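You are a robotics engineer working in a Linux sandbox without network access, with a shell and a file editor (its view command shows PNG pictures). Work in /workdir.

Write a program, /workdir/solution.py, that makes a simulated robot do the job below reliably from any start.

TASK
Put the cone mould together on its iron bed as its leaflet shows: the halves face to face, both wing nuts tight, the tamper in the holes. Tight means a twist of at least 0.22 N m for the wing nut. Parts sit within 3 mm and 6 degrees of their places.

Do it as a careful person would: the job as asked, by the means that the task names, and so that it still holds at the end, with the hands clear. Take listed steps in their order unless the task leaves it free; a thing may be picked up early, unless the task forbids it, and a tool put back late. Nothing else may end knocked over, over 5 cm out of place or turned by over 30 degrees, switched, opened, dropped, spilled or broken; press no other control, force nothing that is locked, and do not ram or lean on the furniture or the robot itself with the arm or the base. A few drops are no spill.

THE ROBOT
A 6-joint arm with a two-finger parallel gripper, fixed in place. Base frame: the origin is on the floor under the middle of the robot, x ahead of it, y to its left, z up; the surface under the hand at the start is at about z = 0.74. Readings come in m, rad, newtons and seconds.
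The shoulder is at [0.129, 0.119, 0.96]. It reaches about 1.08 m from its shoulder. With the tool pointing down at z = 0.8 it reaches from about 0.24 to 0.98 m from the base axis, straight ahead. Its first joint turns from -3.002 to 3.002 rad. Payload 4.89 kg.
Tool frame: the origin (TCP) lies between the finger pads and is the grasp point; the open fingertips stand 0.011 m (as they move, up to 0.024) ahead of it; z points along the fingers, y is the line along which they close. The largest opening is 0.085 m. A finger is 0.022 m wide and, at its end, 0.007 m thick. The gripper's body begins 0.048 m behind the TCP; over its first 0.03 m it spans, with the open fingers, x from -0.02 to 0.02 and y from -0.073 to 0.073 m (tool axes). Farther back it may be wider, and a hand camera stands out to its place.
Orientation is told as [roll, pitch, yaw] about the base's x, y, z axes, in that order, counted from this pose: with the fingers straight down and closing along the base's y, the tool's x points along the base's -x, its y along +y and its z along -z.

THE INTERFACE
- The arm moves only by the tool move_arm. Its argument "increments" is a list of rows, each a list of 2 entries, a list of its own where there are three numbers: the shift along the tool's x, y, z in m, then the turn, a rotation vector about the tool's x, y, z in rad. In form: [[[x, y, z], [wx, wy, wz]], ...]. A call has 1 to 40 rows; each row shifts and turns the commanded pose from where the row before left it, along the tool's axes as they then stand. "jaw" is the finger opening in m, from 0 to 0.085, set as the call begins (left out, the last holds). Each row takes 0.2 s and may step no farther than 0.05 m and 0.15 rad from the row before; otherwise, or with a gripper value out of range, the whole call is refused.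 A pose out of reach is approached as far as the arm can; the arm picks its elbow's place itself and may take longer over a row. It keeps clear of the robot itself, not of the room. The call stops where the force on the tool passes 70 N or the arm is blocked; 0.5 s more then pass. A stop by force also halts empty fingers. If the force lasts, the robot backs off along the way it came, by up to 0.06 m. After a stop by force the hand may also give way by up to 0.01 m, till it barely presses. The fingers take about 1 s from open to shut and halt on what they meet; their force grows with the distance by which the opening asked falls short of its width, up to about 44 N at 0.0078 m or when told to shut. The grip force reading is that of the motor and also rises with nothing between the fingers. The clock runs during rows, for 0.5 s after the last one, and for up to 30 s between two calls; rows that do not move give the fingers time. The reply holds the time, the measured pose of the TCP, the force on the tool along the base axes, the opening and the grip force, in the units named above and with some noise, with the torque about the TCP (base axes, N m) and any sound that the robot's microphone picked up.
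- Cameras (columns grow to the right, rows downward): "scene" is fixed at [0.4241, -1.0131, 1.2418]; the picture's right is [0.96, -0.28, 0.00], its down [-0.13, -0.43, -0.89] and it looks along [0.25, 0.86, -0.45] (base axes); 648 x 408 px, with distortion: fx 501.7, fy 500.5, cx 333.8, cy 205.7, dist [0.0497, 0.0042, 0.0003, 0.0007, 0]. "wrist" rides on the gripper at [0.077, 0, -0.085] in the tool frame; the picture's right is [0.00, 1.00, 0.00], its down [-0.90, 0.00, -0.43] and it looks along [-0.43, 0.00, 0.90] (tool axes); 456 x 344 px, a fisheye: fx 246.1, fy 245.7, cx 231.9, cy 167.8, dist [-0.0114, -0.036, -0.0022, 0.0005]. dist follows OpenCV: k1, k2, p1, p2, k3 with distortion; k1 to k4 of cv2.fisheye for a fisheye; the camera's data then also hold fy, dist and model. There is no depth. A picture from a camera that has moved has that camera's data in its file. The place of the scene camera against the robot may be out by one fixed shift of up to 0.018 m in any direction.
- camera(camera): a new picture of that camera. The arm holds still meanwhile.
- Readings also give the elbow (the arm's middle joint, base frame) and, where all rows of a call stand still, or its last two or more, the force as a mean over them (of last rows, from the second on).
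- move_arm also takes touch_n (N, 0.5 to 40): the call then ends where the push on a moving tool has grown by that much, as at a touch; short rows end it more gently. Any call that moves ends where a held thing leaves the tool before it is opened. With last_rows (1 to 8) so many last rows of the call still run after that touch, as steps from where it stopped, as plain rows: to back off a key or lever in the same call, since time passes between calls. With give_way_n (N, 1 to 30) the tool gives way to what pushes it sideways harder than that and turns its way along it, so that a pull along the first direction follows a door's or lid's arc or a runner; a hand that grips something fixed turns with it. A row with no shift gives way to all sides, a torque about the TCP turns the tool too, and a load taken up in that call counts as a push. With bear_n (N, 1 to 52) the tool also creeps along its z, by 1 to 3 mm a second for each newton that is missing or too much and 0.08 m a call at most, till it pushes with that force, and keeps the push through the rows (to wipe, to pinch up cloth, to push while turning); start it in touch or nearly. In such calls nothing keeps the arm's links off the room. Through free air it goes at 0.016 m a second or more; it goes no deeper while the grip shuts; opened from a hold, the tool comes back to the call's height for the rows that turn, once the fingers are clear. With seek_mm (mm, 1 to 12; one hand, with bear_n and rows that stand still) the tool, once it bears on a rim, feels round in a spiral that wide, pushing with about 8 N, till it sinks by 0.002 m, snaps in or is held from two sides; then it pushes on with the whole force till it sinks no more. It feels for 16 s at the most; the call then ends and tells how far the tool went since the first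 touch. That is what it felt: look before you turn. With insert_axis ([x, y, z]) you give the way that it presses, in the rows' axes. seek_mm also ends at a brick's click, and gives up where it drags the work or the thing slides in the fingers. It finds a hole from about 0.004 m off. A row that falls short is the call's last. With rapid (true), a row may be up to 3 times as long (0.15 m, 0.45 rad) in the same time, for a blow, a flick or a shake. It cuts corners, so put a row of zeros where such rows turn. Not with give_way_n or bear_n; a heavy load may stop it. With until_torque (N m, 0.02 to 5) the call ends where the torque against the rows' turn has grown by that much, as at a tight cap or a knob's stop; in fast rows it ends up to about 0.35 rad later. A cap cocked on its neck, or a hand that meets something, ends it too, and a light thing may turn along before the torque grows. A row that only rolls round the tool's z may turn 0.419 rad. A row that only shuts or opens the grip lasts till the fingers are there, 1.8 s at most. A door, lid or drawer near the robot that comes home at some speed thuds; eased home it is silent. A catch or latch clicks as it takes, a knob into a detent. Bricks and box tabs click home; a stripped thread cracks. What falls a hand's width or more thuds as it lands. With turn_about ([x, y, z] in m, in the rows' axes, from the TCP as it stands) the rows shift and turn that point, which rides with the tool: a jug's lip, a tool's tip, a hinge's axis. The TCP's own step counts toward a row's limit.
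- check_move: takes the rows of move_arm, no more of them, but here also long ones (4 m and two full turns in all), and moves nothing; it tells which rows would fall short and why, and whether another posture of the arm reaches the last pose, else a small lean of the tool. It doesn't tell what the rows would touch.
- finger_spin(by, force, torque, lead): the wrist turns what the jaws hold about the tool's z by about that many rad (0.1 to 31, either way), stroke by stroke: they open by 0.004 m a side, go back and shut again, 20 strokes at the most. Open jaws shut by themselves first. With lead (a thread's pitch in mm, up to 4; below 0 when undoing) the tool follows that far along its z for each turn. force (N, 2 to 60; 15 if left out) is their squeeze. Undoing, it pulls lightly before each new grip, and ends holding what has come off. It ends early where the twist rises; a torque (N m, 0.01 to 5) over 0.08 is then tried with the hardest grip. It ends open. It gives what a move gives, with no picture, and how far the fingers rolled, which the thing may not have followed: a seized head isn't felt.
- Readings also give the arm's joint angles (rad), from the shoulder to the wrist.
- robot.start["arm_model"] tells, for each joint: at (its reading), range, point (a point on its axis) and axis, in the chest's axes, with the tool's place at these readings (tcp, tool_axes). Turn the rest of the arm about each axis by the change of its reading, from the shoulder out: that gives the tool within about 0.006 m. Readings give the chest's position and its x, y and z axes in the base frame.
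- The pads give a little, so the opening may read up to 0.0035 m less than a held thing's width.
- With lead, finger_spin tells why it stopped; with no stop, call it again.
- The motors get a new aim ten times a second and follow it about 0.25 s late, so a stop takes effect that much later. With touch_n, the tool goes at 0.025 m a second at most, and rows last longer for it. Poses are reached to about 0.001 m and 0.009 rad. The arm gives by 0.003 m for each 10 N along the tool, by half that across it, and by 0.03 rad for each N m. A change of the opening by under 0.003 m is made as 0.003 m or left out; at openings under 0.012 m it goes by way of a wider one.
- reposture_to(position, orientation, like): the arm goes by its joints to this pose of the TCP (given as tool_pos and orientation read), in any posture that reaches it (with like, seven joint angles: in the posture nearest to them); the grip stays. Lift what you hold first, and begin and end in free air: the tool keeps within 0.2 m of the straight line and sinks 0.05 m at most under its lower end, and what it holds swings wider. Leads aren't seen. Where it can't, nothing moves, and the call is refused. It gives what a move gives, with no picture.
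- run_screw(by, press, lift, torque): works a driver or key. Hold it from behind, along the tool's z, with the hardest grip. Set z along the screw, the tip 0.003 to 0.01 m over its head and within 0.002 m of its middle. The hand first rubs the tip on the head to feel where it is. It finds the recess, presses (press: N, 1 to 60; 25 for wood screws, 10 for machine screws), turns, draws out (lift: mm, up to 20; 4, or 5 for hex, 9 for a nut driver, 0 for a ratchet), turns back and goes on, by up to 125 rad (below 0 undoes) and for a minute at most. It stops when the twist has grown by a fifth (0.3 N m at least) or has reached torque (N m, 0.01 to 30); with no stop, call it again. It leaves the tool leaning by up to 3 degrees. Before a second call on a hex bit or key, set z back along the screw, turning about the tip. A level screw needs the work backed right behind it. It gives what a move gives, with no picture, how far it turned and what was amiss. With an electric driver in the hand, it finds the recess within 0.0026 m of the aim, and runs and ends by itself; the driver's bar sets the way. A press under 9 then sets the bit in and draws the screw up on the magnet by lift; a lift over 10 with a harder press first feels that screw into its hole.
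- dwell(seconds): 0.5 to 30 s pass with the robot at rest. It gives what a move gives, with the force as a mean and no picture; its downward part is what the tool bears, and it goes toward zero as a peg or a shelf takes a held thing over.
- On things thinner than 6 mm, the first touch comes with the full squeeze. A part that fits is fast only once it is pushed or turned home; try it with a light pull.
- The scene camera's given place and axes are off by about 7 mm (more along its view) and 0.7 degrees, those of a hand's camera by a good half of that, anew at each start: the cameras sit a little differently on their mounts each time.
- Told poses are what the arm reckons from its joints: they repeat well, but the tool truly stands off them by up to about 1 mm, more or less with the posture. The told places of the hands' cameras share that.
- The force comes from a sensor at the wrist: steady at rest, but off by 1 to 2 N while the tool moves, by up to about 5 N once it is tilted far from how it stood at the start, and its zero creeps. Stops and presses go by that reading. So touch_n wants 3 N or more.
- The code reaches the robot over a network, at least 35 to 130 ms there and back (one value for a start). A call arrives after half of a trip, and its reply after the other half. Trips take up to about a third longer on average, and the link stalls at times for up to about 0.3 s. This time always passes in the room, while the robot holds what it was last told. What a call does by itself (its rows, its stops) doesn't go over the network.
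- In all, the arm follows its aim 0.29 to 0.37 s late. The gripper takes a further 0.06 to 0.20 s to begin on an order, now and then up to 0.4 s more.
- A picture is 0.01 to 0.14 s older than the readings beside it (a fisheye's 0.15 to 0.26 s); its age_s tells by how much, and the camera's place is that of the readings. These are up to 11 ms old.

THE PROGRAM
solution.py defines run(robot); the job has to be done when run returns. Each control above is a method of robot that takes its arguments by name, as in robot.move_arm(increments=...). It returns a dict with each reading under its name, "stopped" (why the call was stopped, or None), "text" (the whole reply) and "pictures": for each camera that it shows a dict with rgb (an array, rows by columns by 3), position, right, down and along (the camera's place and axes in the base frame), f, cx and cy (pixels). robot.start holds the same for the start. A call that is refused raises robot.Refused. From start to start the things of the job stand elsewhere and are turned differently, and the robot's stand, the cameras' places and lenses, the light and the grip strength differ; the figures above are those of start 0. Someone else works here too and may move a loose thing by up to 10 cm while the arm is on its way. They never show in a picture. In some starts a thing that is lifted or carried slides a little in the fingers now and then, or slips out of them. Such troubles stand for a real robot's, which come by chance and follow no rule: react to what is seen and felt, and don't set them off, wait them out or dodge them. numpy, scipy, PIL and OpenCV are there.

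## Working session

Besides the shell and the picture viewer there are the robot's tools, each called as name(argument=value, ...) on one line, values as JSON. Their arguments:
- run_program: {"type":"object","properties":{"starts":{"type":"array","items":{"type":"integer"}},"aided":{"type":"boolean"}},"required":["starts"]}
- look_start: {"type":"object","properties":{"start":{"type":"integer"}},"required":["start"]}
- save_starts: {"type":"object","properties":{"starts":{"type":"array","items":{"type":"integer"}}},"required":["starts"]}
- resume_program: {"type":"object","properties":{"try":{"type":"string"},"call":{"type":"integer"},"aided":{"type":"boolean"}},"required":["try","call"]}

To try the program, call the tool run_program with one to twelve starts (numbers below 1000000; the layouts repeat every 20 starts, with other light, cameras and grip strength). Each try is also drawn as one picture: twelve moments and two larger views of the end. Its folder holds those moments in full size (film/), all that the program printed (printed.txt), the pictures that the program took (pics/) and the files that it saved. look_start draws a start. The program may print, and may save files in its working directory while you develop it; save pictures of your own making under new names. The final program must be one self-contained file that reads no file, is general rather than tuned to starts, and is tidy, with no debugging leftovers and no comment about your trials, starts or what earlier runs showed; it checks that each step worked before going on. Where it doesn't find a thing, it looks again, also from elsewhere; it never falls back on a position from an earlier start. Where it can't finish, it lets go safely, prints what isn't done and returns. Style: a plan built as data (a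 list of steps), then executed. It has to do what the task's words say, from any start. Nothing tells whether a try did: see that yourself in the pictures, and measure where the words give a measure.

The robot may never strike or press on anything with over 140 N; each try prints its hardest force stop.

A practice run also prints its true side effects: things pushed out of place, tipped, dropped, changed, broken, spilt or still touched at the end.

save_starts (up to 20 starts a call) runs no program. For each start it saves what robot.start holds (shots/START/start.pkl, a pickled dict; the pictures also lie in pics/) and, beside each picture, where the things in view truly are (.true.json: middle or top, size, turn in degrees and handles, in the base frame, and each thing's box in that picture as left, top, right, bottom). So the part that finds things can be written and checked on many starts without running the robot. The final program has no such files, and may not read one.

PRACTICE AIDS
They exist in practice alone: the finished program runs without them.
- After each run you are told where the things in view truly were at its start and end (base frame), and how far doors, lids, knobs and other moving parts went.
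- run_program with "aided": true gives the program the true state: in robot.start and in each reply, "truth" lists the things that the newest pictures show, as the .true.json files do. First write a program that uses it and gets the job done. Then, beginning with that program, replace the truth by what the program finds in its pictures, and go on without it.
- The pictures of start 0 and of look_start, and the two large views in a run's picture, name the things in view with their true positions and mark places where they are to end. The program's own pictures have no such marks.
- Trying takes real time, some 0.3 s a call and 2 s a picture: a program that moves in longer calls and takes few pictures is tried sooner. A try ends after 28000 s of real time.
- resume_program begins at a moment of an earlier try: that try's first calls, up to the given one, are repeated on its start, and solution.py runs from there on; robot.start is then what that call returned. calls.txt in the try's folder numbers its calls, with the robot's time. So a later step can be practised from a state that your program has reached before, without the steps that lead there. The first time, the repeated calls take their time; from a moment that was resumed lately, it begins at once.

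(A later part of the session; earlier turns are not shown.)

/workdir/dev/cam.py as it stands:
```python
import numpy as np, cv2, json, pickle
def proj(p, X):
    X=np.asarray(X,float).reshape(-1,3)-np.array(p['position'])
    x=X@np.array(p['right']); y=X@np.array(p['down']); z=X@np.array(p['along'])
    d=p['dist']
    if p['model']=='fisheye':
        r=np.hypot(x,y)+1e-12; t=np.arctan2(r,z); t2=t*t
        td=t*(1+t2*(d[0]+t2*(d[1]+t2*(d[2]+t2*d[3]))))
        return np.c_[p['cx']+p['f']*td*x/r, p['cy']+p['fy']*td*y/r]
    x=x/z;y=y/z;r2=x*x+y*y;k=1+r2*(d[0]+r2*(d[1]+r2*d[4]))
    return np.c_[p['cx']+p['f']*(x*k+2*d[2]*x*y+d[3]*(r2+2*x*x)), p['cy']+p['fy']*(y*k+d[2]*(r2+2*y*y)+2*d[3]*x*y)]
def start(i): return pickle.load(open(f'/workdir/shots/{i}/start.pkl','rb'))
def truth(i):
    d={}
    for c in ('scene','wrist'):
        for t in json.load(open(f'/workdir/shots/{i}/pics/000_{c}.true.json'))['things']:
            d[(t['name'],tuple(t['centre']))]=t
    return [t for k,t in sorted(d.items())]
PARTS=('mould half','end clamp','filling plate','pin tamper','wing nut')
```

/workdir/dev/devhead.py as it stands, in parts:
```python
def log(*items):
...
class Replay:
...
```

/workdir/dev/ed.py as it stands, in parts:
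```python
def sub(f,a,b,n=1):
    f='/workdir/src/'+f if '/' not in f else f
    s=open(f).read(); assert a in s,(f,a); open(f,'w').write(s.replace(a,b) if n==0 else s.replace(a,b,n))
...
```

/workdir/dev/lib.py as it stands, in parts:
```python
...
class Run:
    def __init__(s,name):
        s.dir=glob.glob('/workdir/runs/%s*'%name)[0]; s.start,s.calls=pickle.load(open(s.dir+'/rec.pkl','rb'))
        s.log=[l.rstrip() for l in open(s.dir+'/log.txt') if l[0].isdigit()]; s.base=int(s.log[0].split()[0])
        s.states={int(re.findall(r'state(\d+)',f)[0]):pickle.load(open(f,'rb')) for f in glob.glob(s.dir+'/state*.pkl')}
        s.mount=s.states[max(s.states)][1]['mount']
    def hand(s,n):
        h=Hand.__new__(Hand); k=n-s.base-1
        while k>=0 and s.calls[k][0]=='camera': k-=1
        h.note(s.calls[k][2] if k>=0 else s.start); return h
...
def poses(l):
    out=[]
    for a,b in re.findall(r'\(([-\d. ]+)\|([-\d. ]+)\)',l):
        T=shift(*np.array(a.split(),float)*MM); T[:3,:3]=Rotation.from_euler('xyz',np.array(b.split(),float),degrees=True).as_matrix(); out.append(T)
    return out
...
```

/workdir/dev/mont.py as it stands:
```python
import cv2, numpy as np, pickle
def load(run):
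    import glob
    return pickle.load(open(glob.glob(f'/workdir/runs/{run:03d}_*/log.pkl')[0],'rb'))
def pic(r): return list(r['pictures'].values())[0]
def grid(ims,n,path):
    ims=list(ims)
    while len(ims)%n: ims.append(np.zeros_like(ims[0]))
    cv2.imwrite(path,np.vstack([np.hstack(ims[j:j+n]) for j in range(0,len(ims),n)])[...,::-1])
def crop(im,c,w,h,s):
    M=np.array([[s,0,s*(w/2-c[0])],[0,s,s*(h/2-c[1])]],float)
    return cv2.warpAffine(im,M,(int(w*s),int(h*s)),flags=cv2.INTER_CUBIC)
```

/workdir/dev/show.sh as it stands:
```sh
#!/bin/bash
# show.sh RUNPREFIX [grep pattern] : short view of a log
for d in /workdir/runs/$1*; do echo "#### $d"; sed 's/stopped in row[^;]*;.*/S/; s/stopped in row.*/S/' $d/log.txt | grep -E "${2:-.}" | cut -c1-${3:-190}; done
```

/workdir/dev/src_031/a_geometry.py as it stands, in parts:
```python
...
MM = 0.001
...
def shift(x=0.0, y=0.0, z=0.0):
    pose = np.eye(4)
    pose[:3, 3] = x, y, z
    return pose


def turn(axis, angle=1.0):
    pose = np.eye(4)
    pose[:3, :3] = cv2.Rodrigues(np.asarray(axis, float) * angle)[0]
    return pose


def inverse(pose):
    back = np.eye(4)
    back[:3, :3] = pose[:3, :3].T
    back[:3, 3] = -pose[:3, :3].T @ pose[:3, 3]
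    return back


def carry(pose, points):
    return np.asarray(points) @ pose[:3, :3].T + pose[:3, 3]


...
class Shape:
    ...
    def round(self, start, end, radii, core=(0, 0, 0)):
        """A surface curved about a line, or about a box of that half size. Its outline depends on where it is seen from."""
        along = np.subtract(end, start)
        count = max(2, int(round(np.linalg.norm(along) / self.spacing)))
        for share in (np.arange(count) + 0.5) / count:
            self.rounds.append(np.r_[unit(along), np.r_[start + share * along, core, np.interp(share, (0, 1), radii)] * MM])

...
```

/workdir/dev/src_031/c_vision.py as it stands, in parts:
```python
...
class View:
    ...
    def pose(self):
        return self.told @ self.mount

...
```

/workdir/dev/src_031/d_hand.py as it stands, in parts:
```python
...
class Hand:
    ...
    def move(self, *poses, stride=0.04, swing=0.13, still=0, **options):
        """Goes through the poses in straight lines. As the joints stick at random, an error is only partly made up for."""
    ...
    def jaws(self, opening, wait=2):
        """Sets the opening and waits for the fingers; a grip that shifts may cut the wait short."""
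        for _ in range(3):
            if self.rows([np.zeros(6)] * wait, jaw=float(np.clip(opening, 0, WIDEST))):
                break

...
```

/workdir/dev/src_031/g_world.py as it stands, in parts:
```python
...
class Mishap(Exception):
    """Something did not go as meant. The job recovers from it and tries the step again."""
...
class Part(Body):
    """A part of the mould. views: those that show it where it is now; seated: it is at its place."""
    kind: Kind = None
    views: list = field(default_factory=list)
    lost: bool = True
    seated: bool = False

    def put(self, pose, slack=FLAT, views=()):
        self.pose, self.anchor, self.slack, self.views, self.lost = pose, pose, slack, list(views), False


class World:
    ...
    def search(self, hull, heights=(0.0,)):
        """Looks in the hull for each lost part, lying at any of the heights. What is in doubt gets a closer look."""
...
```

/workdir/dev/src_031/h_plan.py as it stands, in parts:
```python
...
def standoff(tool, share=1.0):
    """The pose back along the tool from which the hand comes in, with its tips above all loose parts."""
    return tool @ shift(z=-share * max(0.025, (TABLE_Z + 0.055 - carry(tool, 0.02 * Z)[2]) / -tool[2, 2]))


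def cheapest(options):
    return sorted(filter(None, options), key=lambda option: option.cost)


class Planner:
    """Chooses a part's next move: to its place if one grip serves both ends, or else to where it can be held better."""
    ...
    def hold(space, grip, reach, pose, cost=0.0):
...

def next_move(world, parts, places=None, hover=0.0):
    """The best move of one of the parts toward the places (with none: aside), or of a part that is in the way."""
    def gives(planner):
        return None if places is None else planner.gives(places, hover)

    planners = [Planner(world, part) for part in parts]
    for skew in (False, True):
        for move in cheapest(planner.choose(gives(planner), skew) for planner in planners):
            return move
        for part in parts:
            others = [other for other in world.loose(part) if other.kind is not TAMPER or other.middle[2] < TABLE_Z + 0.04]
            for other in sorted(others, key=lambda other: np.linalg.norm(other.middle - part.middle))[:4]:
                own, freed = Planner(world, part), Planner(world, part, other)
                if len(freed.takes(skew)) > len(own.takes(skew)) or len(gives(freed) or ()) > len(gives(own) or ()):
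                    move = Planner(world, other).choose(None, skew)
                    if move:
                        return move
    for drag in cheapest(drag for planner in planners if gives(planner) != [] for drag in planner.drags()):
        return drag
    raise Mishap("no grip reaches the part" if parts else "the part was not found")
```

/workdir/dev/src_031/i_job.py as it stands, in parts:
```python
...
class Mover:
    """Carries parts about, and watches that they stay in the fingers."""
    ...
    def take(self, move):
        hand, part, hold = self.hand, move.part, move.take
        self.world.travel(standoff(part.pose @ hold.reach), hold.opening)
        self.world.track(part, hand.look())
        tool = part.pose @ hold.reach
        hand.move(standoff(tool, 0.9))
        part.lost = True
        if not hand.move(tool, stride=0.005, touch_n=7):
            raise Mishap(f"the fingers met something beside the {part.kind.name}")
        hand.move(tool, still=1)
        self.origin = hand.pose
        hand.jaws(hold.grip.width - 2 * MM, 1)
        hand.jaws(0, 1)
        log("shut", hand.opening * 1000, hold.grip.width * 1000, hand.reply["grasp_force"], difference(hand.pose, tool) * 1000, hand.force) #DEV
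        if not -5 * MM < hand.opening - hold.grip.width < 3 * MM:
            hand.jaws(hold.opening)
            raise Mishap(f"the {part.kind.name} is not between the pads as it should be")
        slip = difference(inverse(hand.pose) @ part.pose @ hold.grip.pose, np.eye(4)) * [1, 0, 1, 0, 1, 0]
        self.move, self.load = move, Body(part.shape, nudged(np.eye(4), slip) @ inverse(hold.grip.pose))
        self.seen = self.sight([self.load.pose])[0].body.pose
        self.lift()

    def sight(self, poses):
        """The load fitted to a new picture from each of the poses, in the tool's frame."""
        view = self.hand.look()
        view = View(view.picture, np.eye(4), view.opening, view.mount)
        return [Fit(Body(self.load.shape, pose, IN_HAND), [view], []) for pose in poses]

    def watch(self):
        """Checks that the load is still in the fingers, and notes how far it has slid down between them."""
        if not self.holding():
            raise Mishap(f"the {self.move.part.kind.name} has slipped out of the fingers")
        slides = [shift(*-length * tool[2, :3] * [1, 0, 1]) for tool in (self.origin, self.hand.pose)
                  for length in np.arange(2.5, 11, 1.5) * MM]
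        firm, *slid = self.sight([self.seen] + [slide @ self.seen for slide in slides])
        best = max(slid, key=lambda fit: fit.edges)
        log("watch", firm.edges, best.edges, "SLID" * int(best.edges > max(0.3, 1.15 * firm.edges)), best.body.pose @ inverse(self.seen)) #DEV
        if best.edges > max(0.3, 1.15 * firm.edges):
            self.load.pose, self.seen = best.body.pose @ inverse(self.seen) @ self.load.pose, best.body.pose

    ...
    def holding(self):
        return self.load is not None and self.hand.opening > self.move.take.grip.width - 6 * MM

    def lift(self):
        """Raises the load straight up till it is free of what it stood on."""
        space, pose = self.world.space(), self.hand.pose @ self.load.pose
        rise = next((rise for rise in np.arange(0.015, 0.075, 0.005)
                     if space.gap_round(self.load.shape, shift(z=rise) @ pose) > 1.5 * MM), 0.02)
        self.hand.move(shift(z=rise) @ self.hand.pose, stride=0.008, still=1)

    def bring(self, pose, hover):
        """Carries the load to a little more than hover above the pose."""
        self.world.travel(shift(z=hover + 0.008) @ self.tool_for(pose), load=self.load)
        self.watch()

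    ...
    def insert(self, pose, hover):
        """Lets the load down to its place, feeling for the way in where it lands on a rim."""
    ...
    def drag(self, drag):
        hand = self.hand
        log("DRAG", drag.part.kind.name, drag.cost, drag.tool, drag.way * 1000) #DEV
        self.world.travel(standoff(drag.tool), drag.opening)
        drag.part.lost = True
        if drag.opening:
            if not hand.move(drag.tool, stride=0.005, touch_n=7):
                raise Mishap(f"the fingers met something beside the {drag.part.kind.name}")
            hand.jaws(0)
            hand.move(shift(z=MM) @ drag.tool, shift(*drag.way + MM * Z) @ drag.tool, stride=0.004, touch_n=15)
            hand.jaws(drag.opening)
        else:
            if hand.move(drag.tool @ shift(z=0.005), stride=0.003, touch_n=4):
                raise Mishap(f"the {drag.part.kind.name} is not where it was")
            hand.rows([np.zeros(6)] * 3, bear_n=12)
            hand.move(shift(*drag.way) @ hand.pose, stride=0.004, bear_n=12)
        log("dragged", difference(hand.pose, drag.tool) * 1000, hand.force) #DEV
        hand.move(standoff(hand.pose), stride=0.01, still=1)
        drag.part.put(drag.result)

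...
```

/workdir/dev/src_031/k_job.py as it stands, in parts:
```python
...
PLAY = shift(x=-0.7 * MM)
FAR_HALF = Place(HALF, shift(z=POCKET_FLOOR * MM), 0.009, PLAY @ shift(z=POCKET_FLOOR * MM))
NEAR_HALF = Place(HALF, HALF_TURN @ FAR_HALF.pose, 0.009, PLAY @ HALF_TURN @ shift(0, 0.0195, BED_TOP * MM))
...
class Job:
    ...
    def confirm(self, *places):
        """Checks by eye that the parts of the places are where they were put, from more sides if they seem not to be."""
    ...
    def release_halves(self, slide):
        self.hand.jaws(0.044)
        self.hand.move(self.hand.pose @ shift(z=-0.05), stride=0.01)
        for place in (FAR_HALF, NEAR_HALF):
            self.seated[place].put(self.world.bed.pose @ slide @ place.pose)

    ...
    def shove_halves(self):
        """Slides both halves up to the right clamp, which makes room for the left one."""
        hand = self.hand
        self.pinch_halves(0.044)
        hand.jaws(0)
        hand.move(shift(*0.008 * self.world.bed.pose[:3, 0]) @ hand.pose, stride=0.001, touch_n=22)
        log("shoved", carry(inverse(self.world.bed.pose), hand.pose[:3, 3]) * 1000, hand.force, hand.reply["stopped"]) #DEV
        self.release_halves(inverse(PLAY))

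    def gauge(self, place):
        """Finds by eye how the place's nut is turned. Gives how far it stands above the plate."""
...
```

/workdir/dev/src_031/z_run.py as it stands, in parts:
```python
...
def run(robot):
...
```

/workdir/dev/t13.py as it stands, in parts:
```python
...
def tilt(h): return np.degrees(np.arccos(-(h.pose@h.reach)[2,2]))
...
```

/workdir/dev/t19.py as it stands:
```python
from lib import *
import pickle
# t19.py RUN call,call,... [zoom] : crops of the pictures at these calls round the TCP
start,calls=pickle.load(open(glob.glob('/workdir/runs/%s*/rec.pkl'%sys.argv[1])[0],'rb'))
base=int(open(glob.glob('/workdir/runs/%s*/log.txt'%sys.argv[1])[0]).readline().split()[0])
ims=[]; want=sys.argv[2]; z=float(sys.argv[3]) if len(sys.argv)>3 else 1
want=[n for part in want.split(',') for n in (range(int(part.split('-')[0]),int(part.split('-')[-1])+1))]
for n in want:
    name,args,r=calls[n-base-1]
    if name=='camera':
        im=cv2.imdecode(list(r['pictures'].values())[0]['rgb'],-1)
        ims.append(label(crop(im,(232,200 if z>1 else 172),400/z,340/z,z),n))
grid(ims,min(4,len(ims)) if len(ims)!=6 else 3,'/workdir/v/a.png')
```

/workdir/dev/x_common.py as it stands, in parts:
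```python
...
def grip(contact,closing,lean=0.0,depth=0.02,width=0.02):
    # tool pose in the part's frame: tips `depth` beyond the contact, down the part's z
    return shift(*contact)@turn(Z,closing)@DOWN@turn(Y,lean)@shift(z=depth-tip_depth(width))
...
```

View /workdir/v/a.png

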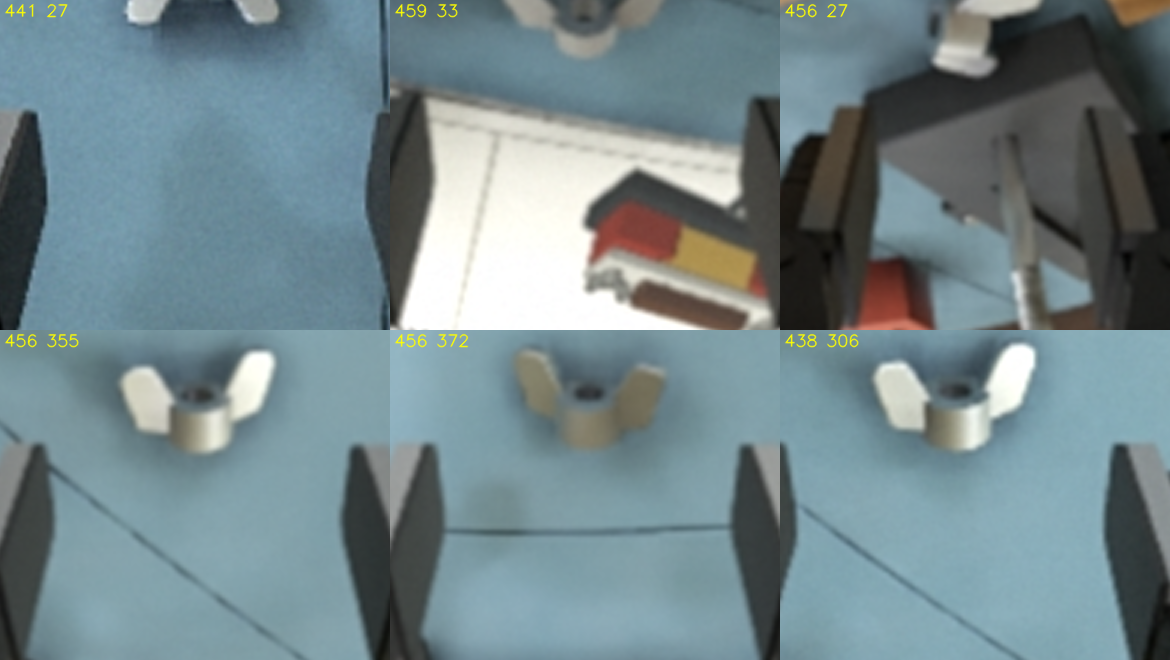

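```bash
cd /workdir/dev; export OPENBLAS_NUM_THREADS=1; cat > t32.py <<'EOF'
from lib import *
import collections
C=collections.defaultdict(list)
for d in sorted(glob.glob('/workdir/runs/026_*')+glob.glob('/workdir/runs/029_*')+glob.glob('/workdir/runs/03[1-9]_*')):
    L=[l.rstrip() for l in open(d+'/log.txt') if l[0].isdigit()]
    for i,l in enumerate(L):
        if re.search(r'(STAGE|FETCH) '+sys.argv[1],l):
            T=poses(l); tilt=[np.degrees(np.arccos(-t[2,2])) for t in T]; roll=np.degrees(np.arcsin(abs(T[0][2,1])))
            out='?'; w=0
            for m in L[i+1:]:
                if re.search('STAGE|FETCH|==|DRAG',m): break
                if ' shut ' in m: w=float(m.split()[3]); out='ok'
                if 'MISHAP' in m: out=m.split('MISHAP')[1].replace(sys.argv[1],'')[:38]; break
                if ' examine ' in m:
                    P=poses(m)[0]; out='ok up' if P[2,2]>.95 else 'ok side' if abs(P[2,2])<.3 else 'ok other'; break
            C[(l.split()[1],w,round(tilt[0]/5)*5,round(roll/5)*5,round(tilt[1]/5)*5)].append(out)
for k in sorted(C): print(k,dict(collections.Counter(C[k])))
EOF
python t32.py "wing nut"; python t32.py "pin tamper"
```

```text
('FETCH', 17.0, 0, 0, 0) {'ok': 4, ' the  does not go down to its place': 2, ' the arm stopped on its way (stopped i': 2}
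('FETCH', 17.0, 15, 0, 15) {'ok': 1}
('FETCH', 18.0, 0, 0, 0) {'ok': 19, ' the  has slipped out of the fingers': 2}
('FETCH', 18.0, 5, 5, 0) {'ok': 1}
('FETCH', 18.0, 15, 0, 15) {'ok': 3, ' the arm stopped on its way (stopped i': 1}
('STAGE', 0, 30, 0, 25) {' the  is not where it was': 1}
('STAGE', 17.7, 0, 0, 0) {'ok side': 1}
('STAGE', 18.0, 0, 0, 0) {'ok side': 1}
('STAGE', 27.0, 0, 0, 0) {'ok side': 2}
('STAGE', 28.2, 15, 10, 10) {'ok side': 1}
('STAGE', 28.2, 20, 0, 10) {'ok side': 1}
('STAGE', 28.2, 20, 0, 35) {'ok up': 19, ' the arm stopped on its way (stopped i': 4, ' the  has slipped out of the fingers': 1}
('STAGE', 28.2, 20, 5, 35) {'ok up': 1}
('STAGE', 28.2, 25, 0, 10) {'ok side': 1}
('STAGE', 28.2, 25, 0, 25) {'ok up': 1}
('STAGE', 28.2, 30, 0, 25) {'ok up': 5}
('STAGE', 28.2, 30, 5, 35) {'ok up': 1}
('STAGE', 28.2, 40, 0, 35) {'ok up': 1}
('STAGE', 28.2, 45, 0, 45) {'ok side': 3}Traceback (most recent call last):
  File "/workdir/dev/t32.py", line 16, in <module>
    C[(l.split()[1],w,round(tilt[0]/5)*5,round(roll/5)*5,round(tilt[1]/5)*5)].append(out)
                                                         ~~~~~^^^^^^^^^^^
ValueError: cannot convert float NaN to integer
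```

```bash
cd /workdir/dev; export OPENBLAS_NUM_THREADS=1; sed -i 's/np.arccos(-t\[2,2\])/np.arccos(np.clip(-t[2,2],-1,1))/' t32.py; python t32.py "wing nut"
```

```text
('FETCH', 39.0, 0, 0, 0) {'ok': 59, ' the arm stopped on its way (stopped i': 5}
('FETCH', 39.0, 10, 0, 10) {'ok': 1}
('STAGE', 0, 0, 0, 55) {' the  is not where it was': 1}
('STAGE', 0, 5, 0, 55) {' the  is not where it was': 1}
('STAGE', 0, 45, 0, 40) {' the  is not where it was': 1}
('STAGE', 0, 50, 0, 40) {' the fingers met something beside the ': 1}
('STAGE', 20.0, 0, 0, 0) {'ok side': 3}
('STAGE', 20.0, 5, 0, 15) {' the  is not between the pads as it sh': 1, 'ok side': 5}
('STAGE', 20.0, 10, 10, 0) {'ok side': 2}
('STAGE', 20.0, 20, 0, 0) {'ok side': 1}
('STAGE', 20.0, 30, 10, 30) {' the  is not between the pads as it sh': 2}
('STAGE', 38.0, 0, 0, 55) {'ok up': 17, ' the arm stopped on its way (stopped i': 5, ' the  is not between the pads as it sh': 3}
('STAGE', 39.0, 0, 0, 30) {'ok side': 5}
('STAGE', 39.0, 0, 0, 55) {' something lies where the  was to be s': 2, 'ok up': 4}
('STAGE', 39.0, 15, 0, 55) {'ok up': 13}
('STAGE', 39.0, 35, 0, 35) {'ok up': 2}
('STAGE', 39.0, 35, 0, 55) {'ok up': 6, ' the  is not between the pads as it sh': 1}
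('STAGE', 39.0, 40, 0, 45) {'ok up': 1}
('STAGE', 39.0, 45, 0, 45) {'ok up': 13, ' the arm stopped on its way (stopped i': 2}
('STAGE', 39.0, 50, 0, 40) {'ok up': 4}
('STAGE', 39.0, 50, 0, 45) {'ok up': 1}
```

```bash
cd /workdir/dev; export OPENBLAS_NUM_THREADS=1; cat > t33.py <<'EOF'
from lib import *
for d in sorted(glob.glob('/workdir/runs/026_*')+glob.glob('/workdir/runs/029_*')+glob.glob('/workdir/runs/03[1-9]_*')):
    if len(sys.argv)>1 and not re.search(sys.argv[1],d): continue
    L=[l.rstrip() for l in open(d+'/log.txt') if l[0].isdigit()]; bed=pickle.load(open(d+'/state1.pkl','rb'))[1]['bed']; calls=None
    for i,l in enumerate(L):
        if re.search('MISHAP.*(left the tool|slipped)',l):
            calls=calls or pickle.load(open(d+'/rec.pkl','rb'))[1]
            n=int(l.split()[0]); at=[c[2]['tool_pos'] for c in calls[n-3:n] if 'tool_pos' in c[2]][-1]
            kind=[m for m in L[:i] if re.search('STAGE|FETCH',m)][-1].split()[1:4]
            res=[m for m in L[i:] if re.search('examine|search',m)][:1]
            P=inverse(bed)@poses(res[0])[0] if res else np.eye(4)
            print(d[-3:],n,kind[0][0],kind[2],'hand',(carry(inverse(bed),at)*1000).round(),'->',res and res[0].split()[1:6:2],int(res[0].split()[0])-n if res else '',(P[:3,3]*1000).round(),'up',P[2,:3].round(2))
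EOF
python t33.py
```

```text
405 78 F half hand [-21. -70. 110.] -> ['examine', 'half', '0.92'] 8 [-37. -97.  -0.] up [ 0. -0.  1.]
405 189 F clamp hand [-83.   0. 129.] -> ['search', 'clamp', '0.92'] 14 [-86. 139.  -0.] up [ 0.02 -0.02  1.  ]
405 408 F nut hand [ 82. -54. 125.] -> ['search', 'nut', '0.98'] 14 [163. -44.   8.] up [ 0.32  0.95 -0.  ]
405 455 F nut hand [ 163. -162.  125.] -> ['examine', 'nut', '0.91'] 8 [ 168. -159.    0.] up [ 0.01 -0.01  1.  ]
406 177 F plate hand [  55. -126.  117.] -> ['examine', 'plate', '0.99'] 8 [  84. -195.   -0.] up [-0. -0.  1.]
406 315 F nut hand [ 136. -113.  125.] -> ['examine', 'nut', '0.95'] 8 [ 122. -112.   13.] up [-0.01  0.86 -0.51]
407 304 F nut hand [  72. -127.  126.] -> ['examine', 'nut', '0.68'] 8 [  50. -145.    9.] up [ 0.36  0.93 -0.03]
407 340 S nut hand [  31. -148.   77.] -> ['examine', 'nut', '0.73'] 8 [ 42. -99.   8.] up [ 0.32  0.95 -0.  ]
407 362 S nut hand [  62. -121.   78.] -> ['examine', 'nut', '0.95'] 8 [ -26. -110.    8.] up [ 0.32  0.95 -0.  ]
407 582 F tamper hand [-176.    2.  176.] -> ['examine', 'tamper', '0.90'] 8 [-179.    3.   43.] up [ 0.01 -0.01  1.  ]
407 601 F tamper hand [-161.    3.  176.] -> ['examine', 'tamper', '0.72'] 8 [-218.   -1.   18.] up [ 0.  0. -1.]
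408 57 S tamper hand [-221.  -25.  123.] -> ['examine', 'tamper', '0.83'] 8 [-216.  -59.   18.] up [-0. -0. -1.]
408 97 S tamper hand [-156.   -1.  123.] -> ['examine', 'tamper', '0.82'] 8 [-267.  -18.   18.] up [ 0.  0. -1.]
408 352 S nut hand [ -72. -227.   85.] -> ['examine', 'nut', '0.91'] 8 [ -39. -265.   13.] up [ 0.03  0.86 -0.5 ]
408 392 S nut hand [ -17. -196.   78.] -> ['examine', 'nut', '0.93'] 8 [  11. -180.    8.] up [ 0.32  0.95 -0.  ]
420 182 S nut hand [177. -62.  46.] -> ['examine', 'nut', '0.96'] 8 [175. -60.  13.] up [-0.    0.86 -0.52]
441 94 F half hand [-105.  -87.  116.] -> ['examine', 'half', '0.92'] 8 [-118.  -97.    0.] up [ 0. -0.  1.]
441 159 F clamp hand [115. -40. 130.] -> ['examine', 'clamp', '0.93'] 8 [161. -92.  -1.] up [0.   0.01 1.  ]
445 139 F clamp hand [133. -77. 129.] -> ['examine', 'clamp', '0.94'] 8 [134. -71.   0.] up [-0.  0.  1.]
445 162 F clamp hand [131. -68. 130.] -> ['examine', 'clamp', '0.96'] 8 [126. -72.   0.] up [-0. -0.  1.]
445 238 F plate hand [ 145. -199.  118.] -> ['examine', 'plate', '0.97'] 8 [ 149. -207.    0.] up [-0.  0.  1.]
445 360 S nut hand [  76. -132.   78.] -> ['examine', 'nut', '0.80'] 8 [  63. -136.   13.] up [ 0.01  0.87 -0.5 ]
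445 543 F tamper hand [-181.   -7.   93.] -> ['examine', 'tamper', '0.91'] 8 [-178.   -1.   43.] up [ 0. -0.  1.]
445 561 F tamper hand [  0.  -0. 145.] -> ['search', 'tamper', '0.80'] 14 [-173.   -0.   44.] up [0. 0. 1.]
448 57 S tamper hand [-244.  -32.  123.] -> ['examine', 'tamper', '0.93'] 8 [-248.  -37.    9.] up [-0.  1. -0.]
448 76 S tamper hand [-265.  -35.  123.] -> ['examine', 'tamper', '0.87'] 8 [-230.  -39.   18.] up [-0. -0. -1.]
448 115 S tamper hand [-156.   -1.   63.] -> ['search', 'tamper', '0.89'] 14 [-240. -126.    9.] up [-0.  1. -0.]
448 510 F tamper hand [  1.   0. 145.] -> ['search', 'tamper', '0.91'] 14 [-181.   -0.   44.] up [-0.01  0.02  1.  ]
456 324 S nut hand [ -35. -156.   47.] -> ['examine', 'nut', '0.71'] 8 [ -31. -113.    8.] up [ 0.32  0.95 -0.  ]
457 79 F half hand [-0.  7. 88.] -> ['examine', 'half', '0.84'] 8 [-1. -4. 15.] up [0.02 0.03 1.  ]
457 181 F clamp hand [125. -94. 130.] -> ['examine', 'clamp', '0.93'] 8 [190. -95.   0.] up [-0.  0.  1.]
457 251 F nut hand [-102. -147.  126.] -> ['examine', 'nut', '0.98'] 8 [-112. -167.    0.] up [-0.01 -0.    1.  ]
```

```bash
cd /workdir; export OPENBLAS_NUM_THREADS=1; cat > /tmp/e.py <<'EOF'
import sys; sys.path.insert(0,'/workdir/dev')
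from ed import *
sub('i_job.py','''        self.seen = self.sight([self.load.pose])[0].body.pose
        self.lift()
''','''        self.seen = self.sight([self.load.pose])[0].body.pose
        self.lift()
        self.check_hold()
''')
sub('i_job.py','''        if not self.holding():
            raise Mishap(f"the {self.move.part.kind.name} has slipped out of the fingers")
        slides''','''        self.check_hold()
        slides''')
sub('i_job.py','''    def lift(self):''','''    def check_hold(self):
        if not self.holding():
            raise Mishap(f"the {self.move.part.kind.name} has slipped out of the fingers")

    def lift(self):''')
sub('k_job.py','''        self.release_halves(inverse(PLAY))
''','''        self.release_halves(inverse(PLAY))
        self.confirm(FAR_HALF, NEAR_HALF)
''')
EOF
python /tmp/e.py; cat > dev/x16.py <<'EOF'


def dropping(insert=Mover.insert, done=set(), random=np.random.default_rng(SEED)):
    def new(self, pose, hover):
        key = (self.move.part.kind.name, round(pose[0, 3] / 0.012), round(pose[1, 3] / 0.012))
        if key in done or self.move.part.kind.name.split()[-1][0] not in KINDS:
            return insert(self, pose, hover)
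        done.add(key)
        self.bring(pose, hover)
        off = np.r_[random.normal(size=2) * 0.010, random.uniform(0.003, 0.02)]
        self.hand.move(shift(z=off[2]) @ self.hand.pose, shift(*off) @ self.hand.pose @ turn(Z, random.normal() * 0.15), still=1)
        log("DROP", key[0], off * 1000)
        self.hand.jaws(self.hand.opening + 0.008); self.hand.jaws(0)
        self.watch()
        return insert(self, pose, hover)
    return new
Mover.insert = dropping()
EOF
cat > dev/drop.sh <<'EOF'
#!/bin/bash
# drop.sh RUN STEP KINDS SEED
cd /workdir; sed "s/SEED/$4/; s/KINDS/'$3'/" dev/x16.py > /tmp/x16.py; RUN=$1 STEP=$2 bash dev/build.sh /tmp/x16.py
EOF
bash dev/drop.sh 031_start443 2 hcpnt 1
```

```text
call 67
```

resume_program(try="031_start443", call=67)

```text
start 443: the program ran to its end; ended at 978 s after 273 calls; force stops 0; side effects: none; picture: runs/032_start443/film.png
truly, at the start (base frame, m): mould half middle [0.161, 0.722, 0.763], turned 80.0 degrees; end clamp middle [0.483, 0.51, 0.757], turned -36.0 degrees; mould half middle [0.386, 0.6, 0.763], turned -39.0 degrees; end clamp middle [0.608, 0.648, 0.757], turned 139.0 degrees; filling plate middle [0.389, 0.441, 0.745], turned -22.0 degrees; pin tamper middle [0.416, 0.792, 0.755], turned 90.0 degrees; wing nut middle [0.544, 0.542, 0.748], turned -138.0 degrees; wing nut middle [0.582, 0.511, 0.748], turned 99.0 degrees
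truly, at the end (base frame, m): mould half middle [0.44, 0.667, 0.777], turned -46.0 degrees; end clamp middle [0.483, 0.51, 0.757], turned -36.0 degrees; mould half middle [0.429, 0.649, 0.783], turned 130.0 degrees; end clamp middle [0.608, 0.648, 0.757], turned 139.0 degrees; filling plate middle [0.389, 0.441, 0.745], turned -22.0 degrees; pin tamper middle [0.305, 0.791, 0.775], turned -135.0 degrees; wing nut middle [0.544, 0.542, 0.748], turned -138.0 degrees; wing nut middle [0.582, 0.511, 0.748], turned 99.0 degrees; sliding lid middle [0.153, 0.928, 0.75], turned -45.0 degrees; match holder middle [0.074, 0.838, 0.768], turned -45.0 degrees; cork middle [0.049, 0.757, 0.75], turned -45.0 degrees; mould leaflet middle [0.6, 0.892, 0.873], turned -45.0 degrees; brass burner middle [0.003, 0.909, 0.768], turned -45.0 degrees; cork middle [-0.036, 0.841, 0.75], turned -45.0 degrees; cork middle [-0.078, 0.884, 0.75], turned -45.0 degrees
While trying to stand the second half before it: the mould half has slipped out of the fingers.
While trying to stand the second half before it: the mould half is not between the pads as it should be.
While trying to stand the second half before it: the mould half is not between the pads as it should be.
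While trying to stand the second half before it: the mould half is not between the pads as it should be.
While trying to stand the second half before it: the mould half is not between the pads as it should be.
While trying to stand the second half before it: the mould half is not between the pads as it should be.
While trying to stand the second half before it: the mould half is not between the pads as it should be.
While trying to stand the second half before it: the mould half is not between the pads as it should be.
While trying to stand the second half before it: the mould half is not between the pads as it should be.
While trying to stand the second half before it: the mould half is not between the pads as it should be.
While trying to stand the second half before it: the mould half is not between the pads as it should be.
While trying to stand the second half before it: the mould half is not between the pads as it should be.
Not done: stand the second half before it; close the halves face to face; put on the first end clamp; slide the halves up to it; put on the second end clamp; check the halves and the clamps; put on the filling plate; screw on the first wing nut; screw on the second wing nut; tighten both wing nuts; stand the tamper in the holes; take the hand away.
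calls 340 cpu 377
```

```bash
cd /workdir; bash dev/show.sh 032 "." 190 | sed -n 1,36p; cd dev; python t19.py 032 97-115 1.0
```

```text
#### /workdir/runs/032_start443
67 == 2 stand the first half in the bed t 159.90
67 FETCH mould half 0.89 (160.4 722.5 788.5|-180.0 -0.0 -100.3) -> (439.5 667.4 802.5|180.0 0.0 134.9)
69 track mould half 0.72 0.94 78.84 [0.17 -0.37 0.00 0.00 -0.00 -0.25] [[78.52 0.00]]
74 shut 15.80 16.00 18.10 [0.08 0.10 -0.65 1.97 -0.36 -4.31] [0.20 -0.20 -0.10]
79 watch 0.13 0.25  (1.0 -0.0 10.1|-0.0 -1.2 -0.0)
80 DROP mould half [3.46 8.22 5.45]
83 watch 0.08 0.14  (0.4 -0.0 10.1|-0.0 -0.4 -0.0)
85 watch 0.14 0.21  (0.5 -0.0 4.0|-0.0 -0.8 0.0)
89 settled [0.56 0.12 -3.10 -3.54 -3.53 -0.64]
90 lowered [0.56 0.12 5.90 -2.13 -4.95 -0.63] [0.50 0.80 0.20] S
91 watch 0.20 0.70 SLID (-0.8 0.0 6.2|0.0 0.4 0.0)
97 confirm mould half True 0.61 0.80 [1.16 0.49 -0.33 -1.81 5.53 1.05]
97 == 3 stand the second half before it t 211.00
97 FETCH mould half 2.04 (385.4 600.4 788.5|-180.0 0.0 140.7) -> (414.3 642.3 808.5|-180.0 -0.0 -45.1)
99 track mould half 0.74 0.94 83.12 [0.14 0.12 -0.00 -0.00 -0.00 0.39] [[83.20 0.00]]
104 shut 15.80 16.00 17.80 [0.07 0.60 0.55 1.55 -1.27 -3.15] [-0.60 -0.70 0.20]
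108 watch 0.58 0.51  (-0.4 0.0 1.2|0.0 -0.3 -0.0)
109 DROP mould half [9.05 4.46 17.07]
111 MISHAP the mould half has slipped out of the fingers
111 == 3 stand the second half before it t 239.20
125 search mould half 0.78 0.86 True (433.7 652.4 760.0|0.0 -0.0 127.7)
129 confirm mould half True 0.77 0.65 [1.16 1.47 -0.17 28.24 4.08 -8.39]
129 STAGE mould half 15.84 (419.6 641.5 815.9|-151.4 0.0 -52.3) -> (243.3 606.2 798.5|180.0 0.0 180.0)
131 track mould half 0.81 0.86 130.85 [0.23 -0.01 0.00 -0.00 0.00 0.55] [[130.84 0.00]]
136 shut 20.20 16.00 21.80 [-0.85 -0.25 1.25 -2.81 0.36 1.64] [1.00 -3.80 4.50]
137 MISHAP the mould half is not between the pads as it should be
137 == 3 stand the second half before it t 331.30
145 examine mould half 0.83 0.82 True (434.0 652.8 760.0|0.0 -0.0 128.1) [0.03 0.48 -0.00 0.00 -0.00 6.44]
149 confirm mould half True 0.71 0.60 [0.85 0.63 -0.45 6.81 5.44 -8.11]
149 STAGE mould half 15.77 (419.9 641.8 815.9|151.4 -0.0 128.1) -> (243.3 606.2 798.5|180.0 0.0 0.0)
151 track mould half 0.76 0.79 105.73 [-0.21 0.44 -0.00 0.00 -0.00 -1.84] []
156 shut 20.20 16.00 22.30 [-0.51 -0.30 0.75 -5.27 3.49 1.63] [0.20 -2.20 4.00]
157 MISHAP the mould half is not between the pads as it should be
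157 == 3 stand the second half before it t 398.30
165 examine mould half 0.86 0.82 True (434.5 652.7 760.0|0.0 -0.0 128.4) [0.74 -0.56 -0.00 0.00 0.00 7.72]
```

View /workdir/v/a.png

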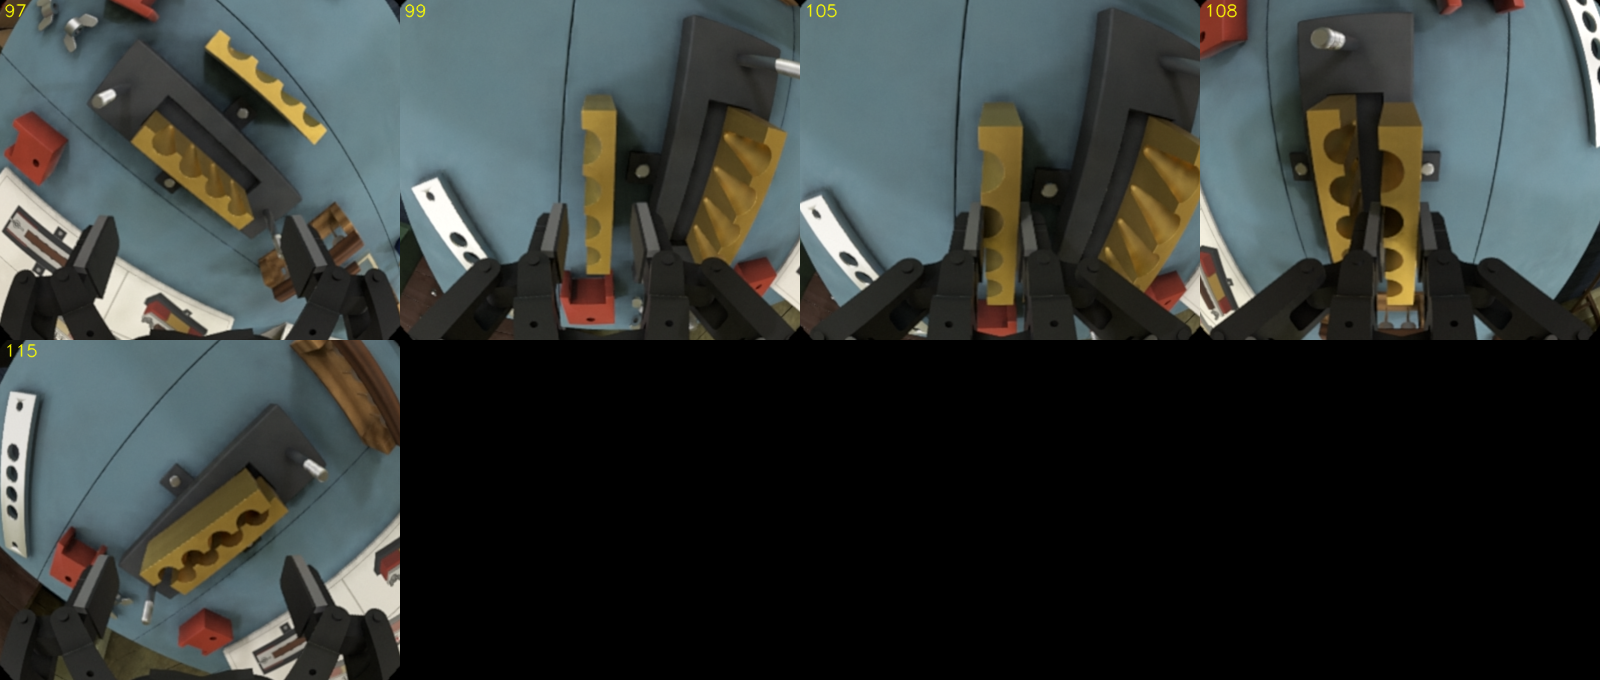

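```bash
cd /workdir/dev; export OPENBLAS_NUM_THREADS=1; python t19.py 032 75,79,83,91 1.6; grep -h SLID ../runs/031*/log.txt | awk '{print $8}' | cut -d'|' -f1 | sort -n | tr '\n' ' '; grep -H " watch " ../runs/0{29,31}*/log.txt | grep -v SLID | awk '$3<0.3' | cut -c9-90
```

```text
1.9 2.6 2.7 3.6 4.0 4.0 4.8 5.3 5.3 5.3 5.4 5.5 5.5 5.6 8.5 029_start429/log.txt:36 watch 0.26 0.22  (-3.0 -0.0 2.6|-0.0 0.2 -0.0)
029_start431/log.txt:36 watch 0.28 0.24  (-1.5 0.0 1.8|0.0 -0.7 -0.0)
029_start439/log.txt:85 watch 0.17 0.19  (-2.0 -0.0 1.5|-0.0 0.1 -0.0)
031_start441/log.txt:379 watch 0.28 0.21  (0.1 0.0 4.0|-0.0 -0.2 0.0)
031_start442/log.txt:37 watch 0.17 0.20  (-3.8 0.0 4.0|-0.0 -2.2 0.0)
031_start442/log.txt:58 watch 0.26 0.19  (-0.5 0.0 2.6|0.0 1.3 -0.0)
031_start443/log.txt:79 watch 0.14 0.16  (1.3 -0.0 10.2|-0.0 -1.5 -0.0)
031_start444/log.txt:81 watch 0.27 0.24  (-1.0 0.0 1.3|-0.0 -0.7 0.0)
031_start445/log.txt:36 watch 0.20 0.22  (0.5 0.0 10.1|0.0 -0.3 -0.0)
031_start447/log.txt:218 watch 0.23 0.16  (-0.9 -0.0 2.5|-0.0 1.4 -0.0)
031_start447/log.txt:222 watch 0.22 0.14  (-0.3 -0.0 4.0|0.0 0.4 -0.0)
031_start447/log.txt:224 watch 0.22 0.16  (0.1 -0.0 5.5|0.0 -0.3 -0.0)
031_start456/log.txt:343 watch 0.28 0.31  (-0.6 -0.0 2.2|-0.0 -1.2 -0.0)
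```

View /workdir/v/a.png

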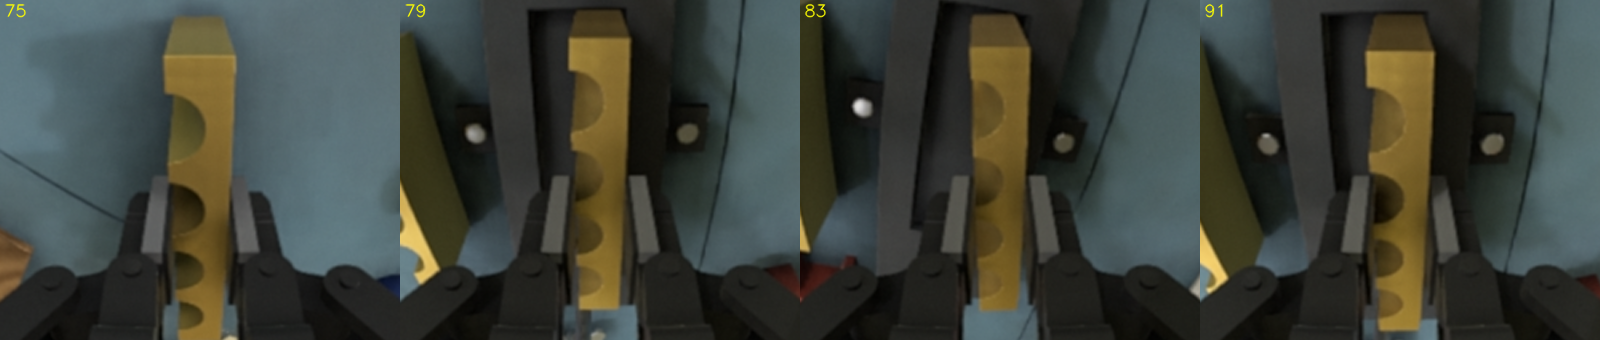

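```bash
cd /workdir/dev; export OPENBLAS_NUM_THREADS=1; bash show.sh 031_start443 "." 130 | awk '$1>=79 && $1<=95'; bash show.sh 031_start447 "." 170 | awk '$1>=205 && $1<=232'; cat t21.py; cat t24.py
```

```text
79 watch 0.14 0.16  (1.3 -0.0 10.2|-0.0 -1.5 -0.0)
83 settled [0.03 1.05 1.80 2.83 -2.83 -0.66]
84 lowered [-0.17 0.85 5.80 4.24 -1.42 -0.66] [0.00 0.00 -5.40] S
85 watch 0.24 0.70 SLID (-0.5 0.0 5.3|0.0 0.4 0.0)
91 confirm mould half True 0.70 0.81 [0.38 -0.25 0.05 -0.86 2.59 1.61]
91 == 3 stand the second half before it t 210.00
91 FETCH mould half 2.04 (385.4 600.4 788.5|-180.0 0.0 140.7) -> (414.3 642.3 808.5|-180.0 -0.0 -45.1)
93 track mould half 0.75 0.96 86.53 [0.10 0.19 -0.00 -0.00 -0.00 0.16] [[86.46 0.00]]
207 confirm filling plate True 0.77 0.92 [-0.45 0.73 -0.71 41.66 9.13 -2.81]
207 == 10 screw on the first wing nut t 455.50
207 FETCH wing nut 0.87 (330.9 557.6 769.6|180.0 -0.0 134.9) -> (408.3 758.6 847.1|180.0 -0.0 164.7)
209 track wing nut 0.49 0.96 19.62 [0.05 0.14 0.00 0.00 -0.00 -8.26] [[20.22 0.03]]
214 shut 38.80 39.00 24.00 [0.20 -0.64 0.68 2.83 -0.03 -1.57] [-1.00 -0.40 3.50]
218 watch 0.23 0.16  (-0.9 -0.0 2.5|-0.0 1.4 -0.0)
220 settled [0.20 0.02 -0.60 1.32 4.82 -2.39]
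221 lowered [-0.10 0.22 5.00 1.32 4.82 -2.39] [0.30 -0.10 1.50] S
222 watch 0.22 0.14  (-0.3 -0.0 4.0|0.0 0.4 -0.0)
223 lowered [-0.10 0.22 5.00 1.32 4.82 -2.39] [0.00 -0.10 1.50] S
224 watch 0.22 0.16  (0.1 -0.0 5.5|0.0 -0.3 -0.0)
225 STOP move_arm S
225 sought [-0.20 1.12 -1.60 11.07 -5.05 6.60]
226 lowered [0.00 0.20 -1.50 3.76 -5.18 -2.39] [-1.10 -2.40 6.60] None
# replay a run with the sources it was made with, dump sights/confirm/track inputs
import sys,glob,os; sys.path.insert(0,'/workdir/dev')
os.environ['OPENBLAS_NUM_THREADS']='1'
import warnings; warnings.filterwarnings('ignore')
for f in sorted(glob.glob('/workdir/dev/%s/[a-z]_*.py'%sys.argv[1]))+['/workdir/dev/devhead.py']: exec(compile(open(f).read(),f,'exec'))
LOUD=True
_log=log
def log(*a): pass
for name in sys.argv[2:]:
    d=glob.glob('/workdir/runs/%s*'%name)[0]; out=[]
    R=Replay(d+'/rec.pkl')
    old=Mover.sight
    def sight(self,pose,reach=0.0):
        fit=old(self,pose,reach)
        out.append(dict(call=R.at,kind=self.move.part.kind.name,load=self.load.pose.copy(),reach=reach,tool=self.hand.pose.copy(),opening=self.hand.opening,mount=self.hand.mount.copy(),picture=R.calls[R.at-1][2]['pictures']['wrist'],fit=fit.body.pose.copy(),final=self.move.result is None))
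        return fit
    Mover.sight=sight
    try: run(R)
    except Exception as e: print(name,repr(e)[:200])
    Mover.sight=old
    pickle.dump(out,open('/workdir/dev/sights_%s.pkl'%name,'wb')); print(name,len(out),R.at,flush=True)
from t23 import *
SL=np.array([0.0003,1e-5,0.0003,1e-4,0.03,1e-4])
for name,a,b in pairs:
    shape=KINDS[a['kind']].shape; va,vb=vw(a),vw(b)
    f1=Fit(Body(shape,a['load'],SL),[va],[]); seen=f1.body.pose
    downs=[-s['tool'][2,:3]*[1,0,1] for s in (a,b)]
    stay=Fit(Body(shape,seen,SL),[vb],[])
    best=max((Fit(Body(shape,shift(*down*s*MM)@seen,SL),[vb],[]) for down in downs for s in (3,5,7)),key=lambda f:f.merit)
    d=lambda f,p: (f.body.middle-carry(p,shape.middle))[[0,2]]*1000
    r=lambda f,p: difference(f.body.pose,p)[4]
    if best.edges>stay.edges*.97 or stay.edges<.4: print(name,b['call'],a['kind'][:9].ljust(9),'F' if a['final'] else ' ','1st %.2f'%f1.edges,d(f1,a['load']).round(1),'%.2f'%r(f1,a['load']),'| stay %.2f'%(stay.edges),d(stay,seen).round(1),'%.2f'%r(stay,seen),'| best %.2f'%(best.edges),d(best,seen).round(1),'%.2f'%r(best,seen),'down',downs[0][[0,2]].round(1),downs[1][[0,2]].round(1))
```

```bash
cd /workdir/dev; export OPENBLAS_NUM_THREADS=1; cat > t34.py <<'EOF'
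# replay runs; try a longer slide search at each watch
import sys,glob,os; sys.path.insert(0,'/workdir/dev')
import warnings; warnings.filterwarnings('ignore')
for f in sorted(glob.glob('/workdir/dev/%s/[a-z]_*.py'%sys.argv[1]))+['/workdir/dev/devhead.py']: exec(compile(open(f).read(),f,'exec'))
LOUD=True
def log(*a): pass
import builtins
_print=builtins.print
def print(*a,**k): pass
old=Mover.watch
def watch(self):
    if self.holding():
        at=R.at; ls=np.arange(2.5,21,1.5)
        slides=[shift(*-l*MM*tool[2,:3]*[1,0,1]) for tool in (self.origin,self.hand.pose) for l in ls]
        firm,*slid=self.sight([self.seen]+[s@self.seen for s in slides]); R.at=at
        e=np.array([f.edges for f in slid]).reshape(2,-1).max(0)
        if e[6:].max()>0.9*max(firm.edges,e[:6].max()): _print(name,at+1,self.move.part.kind.name,'firm %.2f'%firm.edges,(e*100).round().astype(int),flush=True)
    old(self)
Mover.watch=watch
for name in sys.argv[2:]:
    R=Replay(glob.glob('/workdir/runs/%s*'%name)[0]+'/rec.pkl')
    try: run(R)
    except Exception as e: _print(name,repr(e)[:100])
    _print(name,'done',R.at,len(R.calls),flush=True)
EOF
(python t34.py src_031 031_start443 031_start441 031_start442 031_start444 031_start446 031_start453 > /tmp/r0 2>&1 & python t34.py src_031 031_start445 031_start447 031_start448 031_start456 031_start457 031_start459 > /tmp/r1 2>&1; wait) >/dev/null 2>&1 &
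cd /workdir; cat > /tmp/e.py <<'EOF'
import sys; sys.path.insert(0,'/workdir/dev')
from ed import *
sub('g_world.py','''    """A part of the mould. views: those that show it where it is now; seated: it is at its place."""''','''    """A part of the mould. views: those that show it where it is now; fumbles: grips on it that failed in a row."""''')
sub('g_world.py','''    seated: bool = False
''','''    seated: bool = False
    fumbles: int = 0
''')
sub('h_plan.py','''def next_move(world, parts, places=None, hover=0.0):
    """The best move of one of the parts toward the places (with none: aside), or of a part that is in the way."""
''','''def next_move(world, parts, places=None, hover=0.0):
    """The best move, unless its part keeps escaping the grip where it lies: then that is dragged elsewhere first."""
    move = best_move(world, parts, places, hover)
    drags = cheapest(Planner(world, move.part).drags()) if move.part.fumbles >= 2 else []
    return drags[0] if drags else move


def best_move(world, parts, places, hover):
    """The best move of one of the parts toward the places (with none: aside), or of a part that is in the way."""
''')
sub('i_job.py','''        hand.move(standoff(tool, 0.9))
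        part.lost = True
''','''        hand.move(standoff(tool, 0.9))
        part.lost, part.fumbles = True, part.fumbles + 1
''')
sub('i_job.py','''        if not -5 * MM < hand.opening - hold.grip.width < 3 * MM:
            hand.jaws(hold.opening)
            raise Mishap(f"the {part.kind.name} is not between the pads as it should be")
''','''        if not -5 * MM < hand.opening - hold.grip.width < (3 if hold.reach is hold.grip.pose else 6) * MM:
            hand.jaws(hold.opening)
            raise Mishap(f"the {part.kind.name} is not between the pads as it should be")
        part.fumbles = 0
''')
sub('i_job.py','''        drag.part.lost = True
''','''        drag.part.lost, drag.part.fumbles = True, 0
''')
EOF
python /tmp/e.py; sleep 560; cat /tmp/r0 /tmp/r1
```

```text
031_start443 79 mould half firm 0.14 [12 11 10  8 11 16 30 32 39 51 63 60 52]
031_start443 done 454 454
031_start441 done 527 527
031_start442 done 481 481
031_start445 36 wing nut firm 0.20 [10 15 15 14 22 22 24 21 22 21 17 13 13]
031_start445 done 602 602
031_start447 done 465 465
031_start448 done 544 544
```

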